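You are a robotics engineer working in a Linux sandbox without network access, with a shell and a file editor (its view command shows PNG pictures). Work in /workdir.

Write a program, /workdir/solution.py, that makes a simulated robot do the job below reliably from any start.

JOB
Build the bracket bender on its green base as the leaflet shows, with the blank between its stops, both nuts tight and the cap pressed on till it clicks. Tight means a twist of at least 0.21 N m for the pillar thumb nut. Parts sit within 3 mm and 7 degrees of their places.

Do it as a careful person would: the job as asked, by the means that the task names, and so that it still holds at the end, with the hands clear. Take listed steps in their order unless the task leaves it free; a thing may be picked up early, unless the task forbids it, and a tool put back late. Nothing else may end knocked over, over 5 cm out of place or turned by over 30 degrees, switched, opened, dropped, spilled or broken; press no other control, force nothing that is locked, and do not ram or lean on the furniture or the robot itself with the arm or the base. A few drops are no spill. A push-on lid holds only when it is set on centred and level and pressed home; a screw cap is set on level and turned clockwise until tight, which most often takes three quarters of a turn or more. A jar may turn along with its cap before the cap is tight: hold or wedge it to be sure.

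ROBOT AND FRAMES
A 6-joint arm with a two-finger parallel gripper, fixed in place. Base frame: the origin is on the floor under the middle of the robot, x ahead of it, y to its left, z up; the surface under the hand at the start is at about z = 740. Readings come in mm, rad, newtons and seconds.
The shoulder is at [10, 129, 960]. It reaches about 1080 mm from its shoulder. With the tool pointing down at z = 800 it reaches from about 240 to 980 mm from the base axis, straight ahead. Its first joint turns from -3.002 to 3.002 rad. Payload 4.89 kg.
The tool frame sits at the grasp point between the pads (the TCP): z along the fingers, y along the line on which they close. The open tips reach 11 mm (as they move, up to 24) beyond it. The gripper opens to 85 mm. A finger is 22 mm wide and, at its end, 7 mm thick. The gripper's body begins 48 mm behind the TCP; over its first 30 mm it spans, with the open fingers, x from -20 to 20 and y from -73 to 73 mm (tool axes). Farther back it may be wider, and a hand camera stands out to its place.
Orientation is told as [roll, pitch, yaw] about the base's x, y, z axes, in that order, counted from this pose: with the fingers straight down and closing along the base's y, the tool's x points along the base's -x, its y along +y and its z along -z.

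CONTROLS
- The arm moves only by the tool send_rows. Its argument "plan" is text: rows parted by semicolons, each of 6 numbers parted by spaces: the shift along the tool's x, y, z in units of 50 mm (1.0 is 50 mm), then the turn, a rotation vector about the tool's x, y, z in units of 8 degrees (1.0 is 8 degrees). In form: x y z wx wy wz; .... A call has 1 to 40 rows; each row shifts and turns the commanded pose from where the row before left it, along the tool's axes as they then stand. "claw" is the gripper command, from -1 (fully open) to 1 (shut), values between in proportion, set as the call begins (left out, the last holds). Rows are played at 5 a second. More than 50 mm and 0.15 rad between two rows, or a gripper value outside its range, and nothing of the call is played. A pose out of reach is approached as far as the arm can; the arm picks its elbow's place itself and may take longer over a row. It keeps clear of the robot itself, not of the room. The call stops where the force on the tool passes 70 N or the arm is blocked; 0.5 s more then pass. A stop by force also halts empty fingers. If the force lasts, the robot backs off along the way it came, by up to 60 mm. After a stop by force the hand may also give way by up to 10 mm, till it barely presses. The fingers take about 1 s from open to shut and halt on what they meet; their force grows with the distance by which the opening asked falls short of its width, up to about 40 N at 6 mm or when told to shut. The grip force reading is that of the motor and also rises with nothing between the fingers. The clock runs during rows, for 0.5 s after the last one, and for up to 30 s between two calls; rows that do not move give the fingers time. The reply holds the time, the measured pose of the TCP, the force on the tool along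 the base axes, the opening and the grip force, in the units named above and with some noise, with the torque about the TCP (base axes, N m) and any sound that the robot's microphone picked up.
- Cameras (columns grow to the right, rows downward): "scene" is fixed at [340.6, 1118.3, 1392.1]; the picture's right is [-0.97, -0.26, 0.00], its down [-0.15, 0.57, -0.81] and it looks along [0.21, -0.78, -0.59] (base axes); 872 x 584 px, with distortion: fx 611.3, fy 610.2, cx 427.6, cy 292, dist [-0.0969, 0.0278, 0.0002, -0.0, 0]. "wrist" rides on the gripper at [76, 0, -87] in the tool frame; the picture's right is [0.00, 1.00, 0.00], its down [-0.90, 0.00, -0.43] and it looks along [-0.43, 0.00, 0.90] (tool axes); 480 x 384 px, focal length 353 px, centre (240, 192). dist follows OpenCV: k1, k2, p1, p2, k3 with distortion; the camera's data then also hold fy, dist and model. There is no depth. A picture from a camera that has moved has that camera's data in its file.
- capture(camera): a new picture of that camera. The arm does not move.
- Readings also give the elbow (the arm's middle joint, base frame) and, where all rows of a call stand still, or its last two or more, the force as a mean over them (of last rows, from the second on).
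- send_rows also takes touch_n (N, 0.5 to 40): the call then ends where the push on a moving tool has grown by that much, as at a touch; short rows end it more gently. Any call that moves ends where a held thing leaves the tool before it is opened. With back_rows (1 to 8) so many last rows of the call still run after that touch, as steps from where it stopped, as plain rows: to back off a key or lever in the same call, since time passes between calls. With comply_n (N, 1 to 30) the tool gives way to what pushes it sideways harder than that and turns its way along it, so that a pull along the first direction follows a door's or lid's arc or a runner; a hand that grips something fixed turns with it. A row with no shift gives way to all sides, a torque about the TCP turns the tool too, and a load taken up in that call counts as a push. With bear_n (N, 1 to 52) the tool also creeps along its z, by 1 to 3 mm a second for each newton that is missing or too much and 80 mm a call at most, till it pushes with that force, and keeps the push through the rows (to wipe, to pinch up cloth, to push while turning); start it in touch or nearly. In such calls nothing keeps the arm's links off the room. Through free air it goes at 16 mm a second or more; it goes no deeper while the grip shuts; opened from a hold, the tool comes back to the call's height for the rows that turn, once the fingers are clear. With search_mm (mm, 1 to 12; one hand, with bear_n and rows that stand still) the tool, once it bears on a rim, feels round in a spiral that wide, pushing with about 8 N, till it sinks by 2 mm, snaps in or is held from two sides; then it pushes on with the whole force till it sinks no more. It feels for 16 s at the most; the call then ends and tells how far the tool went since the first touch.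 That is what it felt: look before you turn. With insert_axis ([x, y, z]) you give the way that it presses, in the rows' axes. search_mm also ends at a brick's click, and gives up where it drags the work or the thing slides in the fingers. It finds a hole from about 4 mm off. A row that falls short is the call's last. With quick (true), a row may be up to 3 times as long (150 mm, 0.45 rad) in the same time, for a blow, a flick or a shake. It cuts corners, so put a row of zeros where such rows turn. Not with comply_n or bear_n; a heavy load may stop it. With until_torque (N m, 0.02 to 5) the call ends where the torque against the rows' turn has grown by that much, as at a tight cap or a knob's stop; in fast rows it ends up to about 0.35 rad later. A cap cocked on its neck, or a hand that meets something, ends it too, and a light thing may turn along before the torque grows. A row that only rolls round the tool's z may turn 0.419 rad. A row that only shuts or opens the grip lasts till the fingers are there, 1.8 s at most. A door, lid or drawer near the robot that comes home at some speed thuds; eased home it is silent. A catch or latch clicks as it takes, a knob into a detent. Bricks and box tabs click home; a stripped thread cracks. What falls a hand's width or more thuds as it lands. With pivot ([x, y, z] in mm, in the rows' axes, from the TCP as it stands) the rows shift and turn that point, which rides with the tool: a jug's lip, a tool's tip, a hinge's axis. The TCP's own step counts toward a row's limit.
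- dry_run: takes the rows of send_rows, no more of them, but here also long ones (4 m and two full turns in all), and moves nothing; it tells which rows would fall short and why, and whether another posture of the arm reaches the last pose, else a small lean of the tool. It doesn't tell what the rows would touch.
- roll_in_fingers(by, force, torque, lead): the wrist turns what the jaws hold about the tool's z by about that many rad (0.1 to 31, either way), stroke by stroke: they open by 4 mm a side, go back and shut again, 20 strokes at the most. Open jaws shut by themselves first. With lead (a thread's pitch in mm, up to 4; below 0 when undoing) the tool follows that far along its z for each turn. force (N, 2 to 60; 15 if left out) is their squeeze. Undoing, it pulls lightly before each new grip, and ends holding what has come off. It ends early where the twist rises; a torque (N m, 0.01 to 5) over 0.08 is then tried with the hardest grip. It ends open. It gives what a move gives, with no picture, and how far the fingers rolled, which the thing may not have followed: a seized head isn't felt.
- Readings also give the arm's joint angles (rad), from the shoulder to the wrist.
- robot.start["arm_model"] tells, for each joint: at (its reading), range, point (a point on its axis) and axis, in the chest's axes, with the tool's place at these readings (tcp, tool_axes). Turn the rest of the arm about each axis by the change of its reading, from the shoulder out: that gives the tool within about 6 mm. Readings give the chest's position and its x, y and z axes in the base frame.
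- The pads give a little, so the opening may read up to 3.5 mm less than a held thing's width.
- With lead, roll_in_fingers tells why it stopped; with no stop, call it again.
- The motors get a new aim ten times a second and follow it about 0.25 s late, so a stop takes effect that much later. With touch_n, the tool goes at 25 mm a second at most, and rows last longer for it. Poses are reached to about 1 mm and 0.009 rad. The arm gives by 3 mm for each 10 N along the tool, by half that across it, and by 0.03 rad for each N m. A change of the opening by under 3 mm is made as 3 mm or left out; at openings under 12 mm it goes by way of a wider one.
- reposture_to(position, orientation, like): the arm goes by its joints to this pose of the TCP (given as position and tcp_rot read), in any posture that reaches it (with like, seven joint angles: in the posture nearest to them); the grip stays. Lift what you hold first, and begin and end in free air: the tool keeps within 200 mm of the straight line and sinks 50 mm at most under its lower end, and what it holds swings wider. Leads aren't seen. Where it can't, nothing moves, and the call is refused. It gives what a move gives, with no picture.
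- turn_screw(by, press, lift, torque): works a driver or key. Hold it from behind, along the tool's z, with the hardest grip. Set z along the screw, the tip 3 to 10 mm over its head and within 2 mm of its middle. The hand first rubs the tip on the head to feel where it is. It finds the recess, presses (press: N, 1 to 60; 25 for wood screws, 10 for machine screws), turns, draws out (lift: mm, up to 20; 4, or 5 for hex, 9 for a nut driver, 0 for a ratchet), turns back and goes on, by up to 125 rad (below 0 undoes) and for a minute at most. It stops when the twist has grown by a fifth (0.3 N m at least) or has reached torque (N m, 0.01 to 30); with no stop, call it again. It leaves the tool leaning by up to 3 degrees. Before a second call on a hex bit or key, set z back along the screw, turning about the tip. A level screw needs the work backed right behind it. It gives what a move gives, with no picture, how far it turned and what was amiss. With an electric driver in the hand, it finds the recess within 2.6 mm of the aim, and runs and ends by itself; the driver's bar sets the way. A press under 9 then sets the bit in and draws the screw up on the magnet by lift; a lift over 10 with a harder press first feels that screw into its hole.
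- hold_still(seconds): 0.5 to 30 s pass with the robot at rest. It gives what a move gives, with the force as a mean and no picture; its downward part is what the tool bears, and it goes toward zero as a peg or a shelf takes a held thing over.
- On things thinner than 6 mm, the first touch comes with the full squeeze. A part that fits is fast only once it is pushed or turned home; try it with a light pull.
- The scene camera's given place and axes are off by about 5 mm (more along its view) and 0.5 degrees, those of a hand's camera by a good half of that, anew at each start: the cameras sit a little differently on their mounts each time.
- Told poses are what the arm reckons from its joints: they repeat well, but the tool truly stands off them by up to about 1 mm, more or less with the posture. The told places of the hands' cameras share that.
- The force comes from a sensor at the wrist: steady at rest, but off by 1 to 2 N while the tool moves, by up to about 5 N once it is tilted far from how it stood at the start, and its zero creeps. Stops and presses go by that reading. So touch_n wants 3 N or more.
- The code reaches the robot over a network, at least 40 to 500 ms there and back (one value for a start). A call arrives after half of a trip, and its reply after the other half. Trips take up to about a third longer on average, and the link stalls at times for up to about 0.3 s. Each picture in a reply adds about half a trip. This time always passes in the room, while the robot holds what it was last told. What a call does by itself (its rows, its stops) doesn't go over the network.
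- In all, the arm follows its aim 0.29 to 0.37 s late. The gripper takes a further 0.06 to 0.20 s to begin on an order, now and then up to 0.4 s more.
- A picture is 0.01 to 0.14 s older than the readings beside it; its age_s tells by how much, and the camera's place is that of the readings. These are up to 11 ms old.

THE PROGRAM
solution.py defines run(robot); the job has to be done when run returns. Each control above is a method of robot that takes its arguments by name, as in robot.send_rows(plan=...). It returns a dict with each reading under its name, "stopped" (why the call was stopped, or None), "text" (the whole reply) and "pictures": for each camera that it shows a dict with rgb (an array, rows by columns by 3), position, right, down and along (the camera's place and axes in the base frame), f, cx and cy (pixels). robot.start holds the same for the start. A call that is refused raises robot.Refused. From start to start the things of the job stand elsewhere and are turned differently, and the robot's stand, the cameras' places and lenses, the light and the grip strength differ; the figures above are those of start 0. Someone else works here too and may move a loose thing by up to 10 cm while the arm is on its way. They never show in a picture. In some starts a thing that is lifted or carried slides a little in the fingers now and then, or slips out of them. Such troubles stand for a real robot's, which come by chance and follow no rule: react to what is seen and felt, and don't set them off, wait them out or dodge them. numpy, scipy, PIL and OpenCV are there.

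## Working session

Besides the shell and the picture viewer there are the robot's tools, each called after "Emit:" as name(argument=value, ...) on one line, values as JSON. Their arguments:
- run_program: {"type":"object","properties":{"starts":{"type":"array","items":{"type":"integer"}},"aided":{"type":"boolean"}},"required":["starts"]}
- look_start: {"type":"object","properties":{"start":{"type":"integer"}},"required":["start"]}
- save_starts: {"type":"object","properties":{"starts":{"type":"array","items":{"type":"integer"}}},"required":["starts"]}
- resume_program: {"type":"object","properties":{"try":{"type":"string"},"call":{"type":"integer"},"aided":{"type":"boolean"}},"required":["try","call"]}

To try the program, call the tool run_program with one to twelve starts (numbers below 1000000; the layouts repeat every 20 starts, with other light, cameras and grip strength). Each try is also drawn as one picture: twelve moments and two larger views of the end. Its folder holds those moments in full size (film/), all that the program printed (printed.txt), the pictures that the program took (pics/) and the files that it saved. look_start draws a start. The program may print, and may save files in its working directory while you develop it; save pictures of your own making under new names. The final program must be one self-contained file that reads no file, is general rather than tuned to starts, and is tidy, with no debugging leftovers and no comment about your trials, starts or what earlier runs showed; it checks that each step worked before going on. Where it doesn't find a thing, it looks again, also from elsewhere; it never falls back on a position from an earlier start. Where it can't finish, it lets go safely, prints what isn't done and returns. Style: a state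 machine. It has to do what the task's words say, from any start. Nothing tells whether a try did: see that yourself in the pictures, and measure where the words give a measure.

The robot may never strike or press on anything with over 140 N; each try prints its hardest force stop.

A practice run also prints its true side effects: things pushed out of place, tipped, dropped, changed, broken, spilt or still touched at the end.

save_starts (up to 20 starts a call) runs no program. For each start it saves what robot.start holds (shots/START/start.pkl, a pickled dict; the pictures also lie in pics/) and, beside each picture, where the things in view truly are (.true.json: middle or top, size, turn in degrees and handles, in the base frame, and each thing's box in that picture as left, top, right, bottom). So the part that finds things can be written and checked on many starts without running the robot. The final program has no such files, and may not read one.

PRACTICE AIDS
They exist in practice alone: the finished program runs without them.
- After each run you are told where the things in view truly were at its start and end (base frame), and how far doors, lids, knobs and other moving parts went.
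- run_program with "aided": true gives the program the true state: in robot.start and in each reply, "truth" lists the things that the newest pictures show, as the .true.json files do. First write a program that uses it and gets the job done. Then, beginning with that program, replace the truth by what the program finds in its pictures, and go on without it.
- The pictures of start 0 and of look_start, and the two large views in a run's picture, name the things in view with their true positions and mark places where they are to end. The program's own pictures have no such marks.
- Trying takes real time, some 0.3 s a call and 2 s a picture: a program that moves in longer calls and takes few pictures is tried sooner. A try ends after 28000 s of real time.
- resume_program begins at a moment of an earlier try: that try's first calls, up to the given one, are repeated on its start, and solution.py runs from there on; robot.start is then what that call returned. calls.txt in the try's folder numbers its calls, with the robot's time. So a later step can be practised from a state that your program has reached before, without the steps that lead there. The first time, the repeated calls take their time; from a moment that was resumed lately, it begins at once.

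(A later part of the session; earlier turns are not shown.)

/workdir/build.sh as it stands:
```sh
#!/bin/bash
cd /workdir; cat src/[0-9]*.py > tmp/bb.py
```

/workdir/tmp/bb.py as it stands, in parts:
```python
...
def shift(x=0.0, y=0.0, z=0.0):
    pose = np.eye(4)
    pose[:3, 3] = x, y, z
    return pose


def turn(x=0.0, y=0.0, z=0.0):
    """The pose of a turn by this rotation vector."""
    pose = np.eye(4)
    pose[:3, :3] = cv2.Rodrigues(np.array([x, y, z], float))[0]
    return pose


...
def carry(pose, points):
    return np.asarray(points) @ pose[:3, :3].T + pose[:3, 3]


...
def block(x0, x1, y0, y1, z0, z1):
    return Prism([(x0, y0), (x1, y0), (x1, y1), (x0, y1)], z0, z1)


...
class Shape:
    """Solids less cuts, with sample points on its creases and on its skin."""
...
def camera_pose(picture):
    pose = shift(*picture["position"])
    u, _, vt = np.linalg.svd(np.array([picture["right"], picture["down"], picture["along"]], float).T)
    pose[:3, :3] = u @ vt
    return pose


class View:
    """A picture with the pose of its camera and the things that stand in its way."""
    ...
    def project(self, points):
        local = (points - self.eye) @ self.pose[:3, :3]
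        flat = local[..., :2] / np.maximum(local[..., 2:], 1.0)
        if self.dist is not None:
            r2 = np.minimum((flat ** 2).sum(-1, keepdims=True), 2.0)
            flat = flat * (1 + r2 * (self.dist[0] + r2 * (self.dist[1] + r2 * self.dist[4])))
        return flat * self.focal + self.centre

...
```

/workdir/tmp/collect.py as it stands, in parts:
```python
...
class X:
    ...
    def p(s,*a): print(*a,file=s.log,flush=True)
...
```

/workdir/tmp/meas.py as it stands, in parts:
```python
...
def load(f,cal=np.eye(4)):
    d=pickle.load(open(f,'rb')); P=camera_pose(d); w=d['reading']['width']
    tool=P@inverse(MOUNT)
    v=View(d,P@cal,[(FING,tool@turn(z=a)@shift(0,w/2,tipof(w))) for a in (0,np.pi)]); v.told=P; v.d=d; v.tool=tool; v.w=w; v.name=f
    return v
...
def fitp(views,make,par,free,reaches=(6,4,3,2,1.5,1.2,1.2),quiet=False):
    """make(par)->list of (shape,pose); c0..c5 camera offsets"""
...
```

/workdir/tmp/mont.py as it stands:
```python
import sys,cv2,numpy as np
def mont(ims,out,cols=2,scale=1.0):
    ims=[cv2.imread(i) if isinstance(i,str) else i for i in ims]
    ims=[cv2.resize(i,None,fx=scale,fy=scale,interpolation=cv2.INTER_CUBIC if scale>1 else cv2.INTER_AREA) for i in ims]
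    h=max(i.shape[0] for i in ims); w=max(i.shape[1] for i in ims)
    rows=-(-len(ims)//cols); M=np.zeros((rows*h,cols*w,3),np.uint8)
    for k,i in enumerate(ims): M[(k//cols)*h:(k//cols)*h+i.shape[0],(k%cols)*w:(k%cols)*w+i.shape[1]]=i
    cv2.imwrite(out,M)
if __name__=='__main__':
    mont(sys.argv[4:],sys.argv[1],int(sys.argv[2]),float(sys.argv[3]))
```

View /workdir/tmp/a.png

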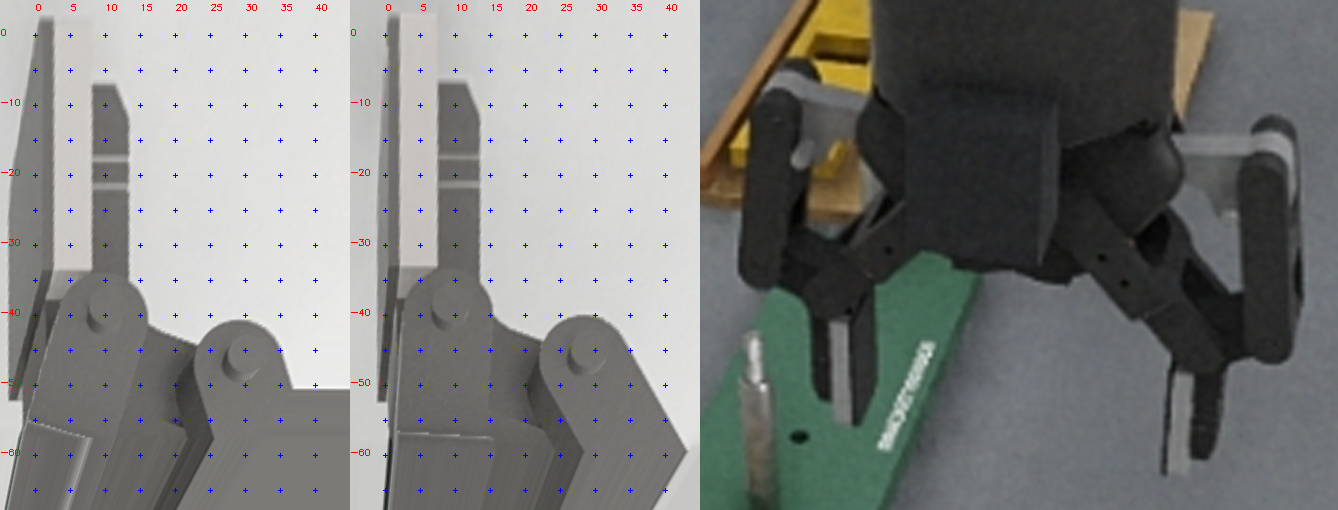

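View /workdir/start0/pics/000_scene.png

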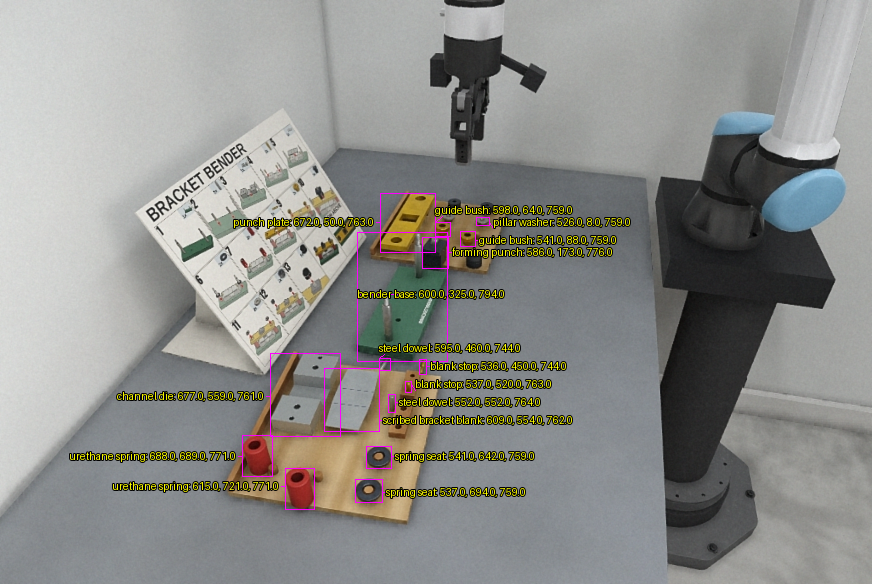

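```bash
cd /workdir; head -c 5000 tmp/survey.txt; python3 - <<'E'
import pickle,sys
sys.path.insert(0,'tmp')
from mont import mont
ims=[pickle.load(open(f'runs/006_start36/{n}.pkl','rb'))['rgb'][:,:,::-1] for n in ['L0','L1','L2','Lc0','Lc2','R0','R2','Rc0','Rc1']]
mont(ims,'tmp/a.png',3)
s=pickle.load(open('shots/0/start.pkl','rb'))
print(s.keys()); print(s['arm_model'])
E
```

```text
== 0 [497.6, 312.1, 1054.3] [0.0, 0.0, 0.0] chest [0.1, -0.1, 960.1] scene [ 340.6 1118.3 1392.1] (584, 872, 3) 611.3 wrist (384, 480, 3) 352.6 None [-75.8   0.4  86.8] [ 4.319e-01 -3.000e-04 -9.020e-01]
    bender base [600.0, 325.0, 794.0] [230.0, 92.0, 108.0] -90.0 0 [740.0, 848.0]
    channel die [677.0, 559.0, 761.0] [136.0, 56.0, 24.0] -85.0 0 [749.0, 773.0]
    scribed bracket blank [609.0, 554.0, 762.0] [114.0, 54.0, 2.0] -85.0 0 [761.0, 762.0]
    punch plate [672.0, 50.0, 763.0] [220.0, 54.0, 12.0] -90.0 0 [757.0, 769.0]
    forming punch [586.0, 173.0, 776.0] [44.0, 36.0, 54.0] 83.0 0 [749.0, 803.0]
    steel dowel [552.0, 552.0, 764.0] [8.0, 8.0, 30.0] -123.0 0 [749.0, 779.0]
    blank stop [537.0, 520.0, 763.0] [8.0, 8.0, 27.0] -85.0 0 [750.0, 777.0]
    spring seat [537.0, 694.0, 759.0] [32.0, 32.0, 5.0] -85.0 0 [757.0, 762.0]
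    urethane spring [615.0, 721.0, 771.0] [29.0, 29.0, 45.0] 69.0 0 [749.0, 794.0]
    guide bush [541.0, 88.0, 759.0] [30.0, 30.0, 20.0] -72.0 0 [749.0, 768.0]
    pillar washer [526.0, 8.0, 759.0] [28.0, 28.0, 4.0] -90.0 0 [757.0, 761.0]
    steel dowel [595.0, 460.0, 744.0] [8.0, 8.0, 30.0] 173.0 90 [739.0, 749.0]
    blank stop [536.0, 450.0, 744.0] [8.0, 8.0, 27.0] 93.0 90 [740.0, 748.0]
    spring seat [541.0, 642.0, 759.0] [32.0, 32.0, 5.0] -85.0 0 [757.0, 762.0]
    urethane spring [688.0, 689.0, 771.0] [29.0, 29.0, 45.0] 42.0 0 [749.0, 794.0]
    guide bush [598.0, 64.0, 759.0] [30.0, 30.0, 20.0] -90.0 0 [749.0, 768.0]
== 1 [437.4, -238.3, 1078.4] [0.0, 0.0, 0.002] chest [-0.1, -0.1, 959.9] scene [ 228.7 -435.4 2130.7] (584, 872, 3) 717.2 wrist (384, 480, 3) 352.6 None [-75.7   0.8  86.7] [ 0.4314  0.0021 -0.9022]
    bender base [650.0, -175.0, 794.0] [230.0, 92.0, 108.0] -90.0 0 [740.0, 848.0]
    channel die [742.0, 51.0, 761.0] [136.0, 56.0, 24.0] -91.0 0 [749.0, 773.0]
    scribed bracket blank [674.0, 53.0, 762.0] [114.0, 54.0, 2.0] -91.0 0 [761.0, 762.0]
    punch plate [722.0, -441.0, 763.0] [220.0, 54.0, 12.0] -91.0 0 [757.0, 769.0]
    forming punch [650.0, -354.0, 776.0] [44.0, 36.0, 54.0] -91.0 0 [749.0, 803.0]
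    steel dowel [714.0, 221.0, 764.0] [8.0, 8.0, 30.0] 148.0 0 [749.0, 779.0]
    blank stop [599.0, 26.0, 763.0] [8.0, 8.0, 27.0] -91.0 0 [750.0, 777.0]
    spring seat [618.0, 200.0, 759.0] [32.0, 32.0, 5.0] -91.0 0 [757.0, 762.0]
    urethane spring [687.0, 185.0, 771.0] [29.0, 29.0, 45.0] -91.0 0 [749.0, 794.0]
    guide bush [517.0, -567.0, 752.0] [30.0, 30.0, 20.0] -45.0 66 [729.0, 776.0]
    pillar washer [576.0, -480.0, 759.0] [28.0, 28.0, 4.0] -91.0 0 [757.0, 761.0]
    steel dowel [619.0, 81.0, 764.0] [8.0, 8.0, 30.0] -117.0 0 [749.0, 779.0]
    blank stop [598.0, -4.0, 763.0] [8.0, 8.0, 27.0] -91.0 0 [750.0, 777.0]
    spring seat [616.0, 148.0, 759.0] [32.0, 32.0, 5.0] -91.0 0 [757.0, 762.0]
    urethane spring [772.0, 198.0, 771.0] [29.0, 29.0, 45.0] -148.0 0 [749.0, 794.0]
    guide bush [649.0, -425.0, 759.0] [30.0, 30.0, 20.0] -91.0 0 [749.0, 768.0]
== 2 [454.0, 413.5, 1125.4] [0.003, 0.003, -0.003] chest [-0.0, 0.1, 960.0] scene [ 151.2  904.9 1567.1] (584, 872, 3) 689.1 wrist (384, 480, 3) 352.6 None [-76.3  -1.1  87.3] [ 0.428   0.0021 -0.9038]
    bender base [609.0, 368.0, 794.0] [230.0, 92.0, 108.0] -175.0 0 [740.0, 848.0]
    channel die [663.0, 557.0, 761.0] [136.0, 56.0, 24.0] -84.0 0 [749.0, 773.0]
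    scribed bracket blank [595.0, 550.0, 762.0] [114.0, 54.0, 2.0] -84.0 0 [761.0, 762.0]
    punch plate [672.0, 50.0, 763.0] [220.0, 54.0, 12.0] -90.0 0 [757.0, 769.0]
    forming punch [631.0, 208.0, 767.0] [44.0, 36.0, 54.0] -172.0 0 [740.0, 794.0]
    steel dowel [648.0, 653.0, 764.0] [8.0, 8.0, 30.0] -156.0 0 [749.0, 779.0]
    blank stop [525.0, 514.0, 763.0] [8.0, 8.0, 27.0] -84.0 0 [750.0, 777.0]
    spring seat [520.0, 689.0, 759.0] [32.0, 32.0, 5.0] -84.0 0 [757.0, 762.0]
    urethane spring [591.0, 683.0, 771.0] [29.0, 29.0, 45.0] -84.0 0 [749.0, 794.0]
    guide bush [525.0, 110.0, 759.0] [30.0, 30.0, 20.0] -67.0 0 [749.0, 768.0]
    pillar washer [526.0, 8.0, 759.0] [28.0, 28.0, 4.0] -90.0 0 [757.0, 761.0]
    steel dowel [521.0, 601.0, 764.0] [8.0, 8.0, 30.0] -44.0 0 [749.0, 779.0]
    blank stop [528.0, 484.0, 763.0] [8.0, 8.0, 27.0] -84.0 0 [750.0, 777.0]
    spring seat [526.0, 637.0, 759.0] [32.0, 32.0, 5.0] -84.0 0 [757.0, 762.0]
    urethane spring [651.0, 710.0, 771.0] [29.0, 29.0, 45.0] 81.0 0 [749.0, 794.0]
    guide bush [598.0, 64.0, 759.0] [30.0, 30.0, 20.0] -90.0 0 [749.0, 768.0]
== 3 [411.3, 371.7, 1042.9] [0.0, 0.0, 0.0] chest [0.0, 0.0, 959.9] scene [ 351.7 -151.5 1826.8] (584, 872, 3) 676.9 wrist (384, 480, 3) 352.6 None [-76.6  -0.8  86.6] [ 4.299e-01  2.000e-04 -9.029e-01]
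    bender base [646.0, 38.0, 794.0] [230.0, 92.0, 108.0] 6.0 0 [740.0, 848.0]
    channel die [716.0, 246.0, 761.0] [136.0, 56.0, 24.0] -95.0 0 [749.0, 773.0]
    scribed bracket blank [648.0, 252.0, 762.0] [114.0, 54.0, 2.0] -95.0 0 [761.0, 762.0]
    punch plate [718.0, -246.0, 763.0] [220.0, 54.0, 12.0] -91.0 0 [757.0dict_keys(['stopped', 'text', 'time_s', 'position', 'tcp_rot', 'ft_force', 'ft_torque', 'width', 'grip_force', 'joint angles', 'elbow', 'chest position', 'chest axes', 'pictures', 'arm_model'])
{'at': [0.36687, 0.08988, 0.0, 1.70466, 1.79525, 1.57027, 0.36722], 'range': [[-2.96706, 2.96706], [-1.65806, 1.95477], [0.0, 0.0], [0.03491, 2.86234], [-1.15192, 4.76475], [-2.96706, 2.96706], [-3.05433, 3.05433]], 'point': [[60.0, 0.0, 0.0], [10.5, 128.8, 0.0], [10.5, 128.8, 0.0], [93.1, 20.2, 423.3], [449.9, 157.3, 336.3], [404.3, 275.9, 336.3], [497.7, 311.8, 236.4]], 'axis': [[0.0, 0.0, 1.0], [-0.3587, 0.9334, 0.0], [0.0, 0.0, 0.0], [-0.3587, 0.9334, 0.0], [0.3587, -0.9334, 0.0], [-0.9334, -0.3587, -0.0007], [0.0005, 0.0007, -1.0]], 'slides': [False, False, False, False, False, False, False], 'tcp': [497.8, 311.9, 94.3], 'tool_axes': [[-1.0, 0.0003, -0.0005], [0.0003, 1.0, 0.0007], [0.0005, 0.0007, -1.0]]}
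```

View /workdir/tmp/a.png

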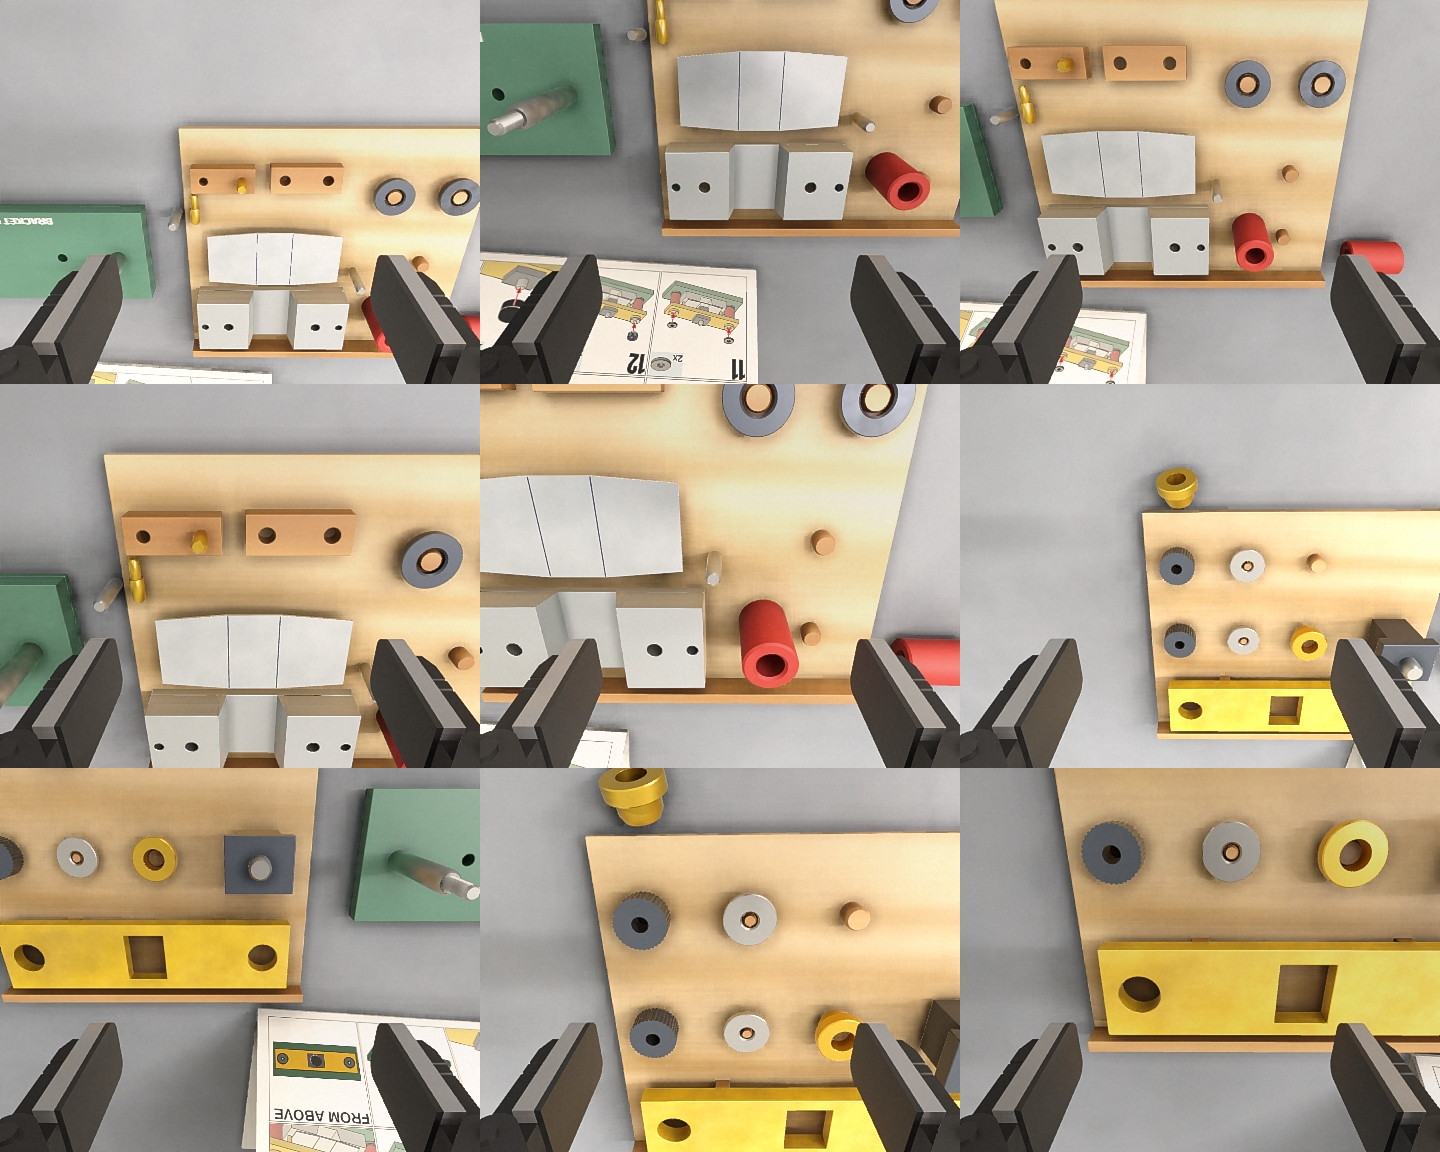

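```bash
cd /workdir
python3 - <<'E'
import pickle,sys,cv2,numpy as np
sys.path.insert(0,'tmp')
from mont import mont
ims=[]
for i in range(20):
    s=pickle.load(open(f'shots/{i}/start.pkl','rb')); w=s['pictures']['wrist']
    print(i,w['f'],w.get('dist'),w['rgb'].shape,np.round(s['position']),np.round(s['arm_model']['point'][0]),end=' | ')
    if i in (2,3,4,5,7,8,10,11,13): ims.append(s['pictures']['scene']['rgb'][:,:,::-1])
mont(ims,'tmp/a.png',3,0.6)
E
```

```text
0 352.6 None (384, 480, 3) [ 498.  312. 1054.] [60.  0.  0.] | 1 352.6 None (384, 480, 3) [ 437. -238. 1078.] [60.  0.  0.] | 2 352.6 None (384, 480, 3) [ 454.  414. 1125.] [60.  0.  0.] | 3 352.6 None (384, 480, 3) [ 411.  372. 1043.] [60.  0.  0.] | 4 352.6 None (384, 480, 3) [ 560.   26. 1044.] [60.  0.  0.] | 5 352.6 None (384, 480, 3) [ 560.   -4. 1065.] [60.  0.  0.] | 6 352.6 None (384, 480, 3) [ 537.  232. 1045.] [60.  0.  0.] | 7 352.6 None (384, 480, 3) [ 358.  479. 1110.] [60.  0.  0.] | 8 352.6 None (384, 480, 3) [ 244.  500. 1048.] [60.  0.  0.] | 9 352.6 None (384, 480, 3) [ 121.  547. 1116.] [60.  0.  0.] | 10 352.6 None (384, 480, 3) [ 520.  162. 1068.] [60.  0.  0.] | 11 352.6 None (384, 480, 3) [ 466.  203. 1122.] [60.  0.  0.] | 12 352.6 None (384, 480, 3) [ 282.  442. 1071.] [60.  0.  0.] | 13 352.6 None (384, 480, 3) [ 306.  389. 1060.] [60.  0.  0.] | 14 352.6 None (384, 480, 3) [ 549. -112. 1101.] [60.  0.  0.] | 15 352.6 None (384, 480, 3) [ 555.    5. 1102.] [60.  0.  0.] | 16 352.6 None (384, 480, 3) [ 392.  221. 1102.] [60.  0.  0.] | 17 352.6 None (384, 480, 3) [ 449.  365. 1063.] [60.  0.  0.] | 18 352.6 None (384, 480, 3) [ 482. -189. 1128.] [60.  0.  0.] | 19 352.6 None (384, 480, 3) [ 438.  378. 1122.] [60.  0.  0.] | 
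```

View /workdir/tmp/a.png

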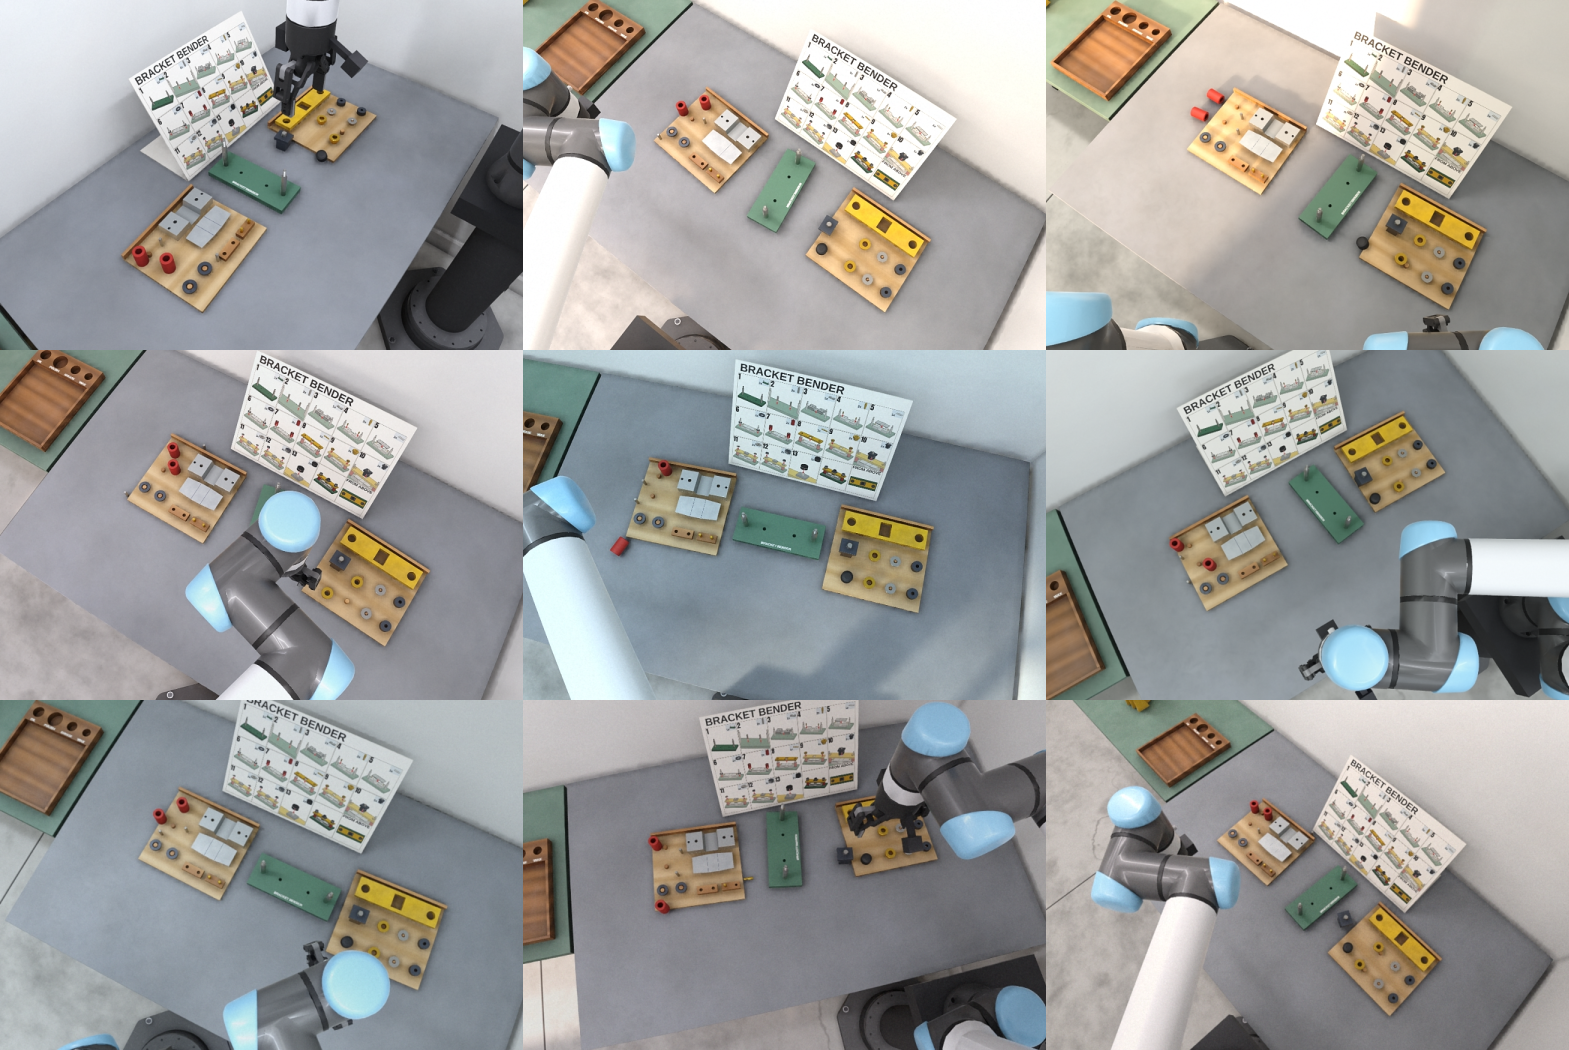

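```bash
cd /workdir; ./build.sh; cat > tmp/m6.py <<'E'
exec(open('tmp/meas.py').read())
from scipy.optimize import least_squares
def sv(i):
    d=pickle.load(open(f'shots/{i}/start.pkl','rb'))['pictures']['scene']; return View(d,camera_pose(d))
# corners TL,TR,BR,BL from montage (scale .6)
C={3:[(811-523,31),(957-523,120),(896-523,200),(776-523,133)],7:[(738-523,360-350),(913-523,401-350),(877-523,500-350),(729-523,464-350)],
   5:[(259,351-350),(417,429-350),(364,518-350),(231,452-350)],8:[(1178-1046,409-350),(1330-1046,330-350),(1347-1046,427-350),(1226-1046,496-350)]}
for i,c in C.items():
    v=sv(i); px=np.array(c)/0.6
    def pts(p):
        x,y,a,w,h,l=p; P=shift(x,y,742)@turn(z=a)@turn(y=l)
        return carry(P,[(0,w/2,h),(0,-w/2,h),(0,-w/2,0),(0,w/2,0)])
    r=least_squares(lambda p:(v.project(pts(p))-px).ravel(),[780,100,0,380,270,.5]); print(i,r.x,np.abs(r.fun).max())
    def make(p): return [(Shape([block(0,2,-p['w']/2,p['w']/2,0,p['h'])]),shift(p['x'],p['y'],p['z'])@turn(z=p['a']/100)@turn(y=p['l']/100))]
    x=r.x; fitp([v],make,dict(x=x[0],y=x[1],a=x[2]*100,w=x[3],h=x[4],l=x[5]*100,z=742),['x','y','a','w','h','l'],reaches=(3,2,2,1.5))
E
python3 tmp/m6.py; grep -A1 -E "^== (3|7|5|8) " tmp/survey.txt | grep base
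```

```text
3 [792.94 -34.02   0.01 396.63 326.25   0.43] 4.9051473509677805
rms 0.55 w 0.32 x=794.83 y=-32.14 a=0.58 w=393.77 h=326.85 l=41.08
7 [756.28  49.41  -0.03 419.2  293.51   0.57] 0.8041803020653333
rms 0.27 w 0.77 x=755.05 y=48.76 a=-3.14 w=413.56 h=298.36 l=54.52
5 [869.47  95.86   0.   416.94 298.69   0.53] 2.1929340197906413
rms 0.21 w 0.81 x=871.14 y=96.73 a=-0.92 w=413.15 h=300.56 l=52.49
8 [761.52 313.26   0.03 425.18 316.55   0.41] 0.5425574043881056
rms 0.50 w 0.53 x=758.75 y=318.85 a=1.43 w=423.31 h=317.21 l=42.41
    bender base [646.0, 38.0, 794.0] [230.0, 92.0, 108.0] 6.0 0 [740.0, 848.0]
    bender base [708.0, 99.0, 794.0] [230.0, 92.0, 108.0] 13.0 0 [740.0, 848.0]
    bender base [600.0, 75.0, 794.0] [230.0, 92.0, 108.0] -90.0 0 [740.0, 848.0]
    bender base [585.0, 294.0, 794.0] [230.0, 92.0, 108.0] -173.0 0 [740.0, 848.0]
```

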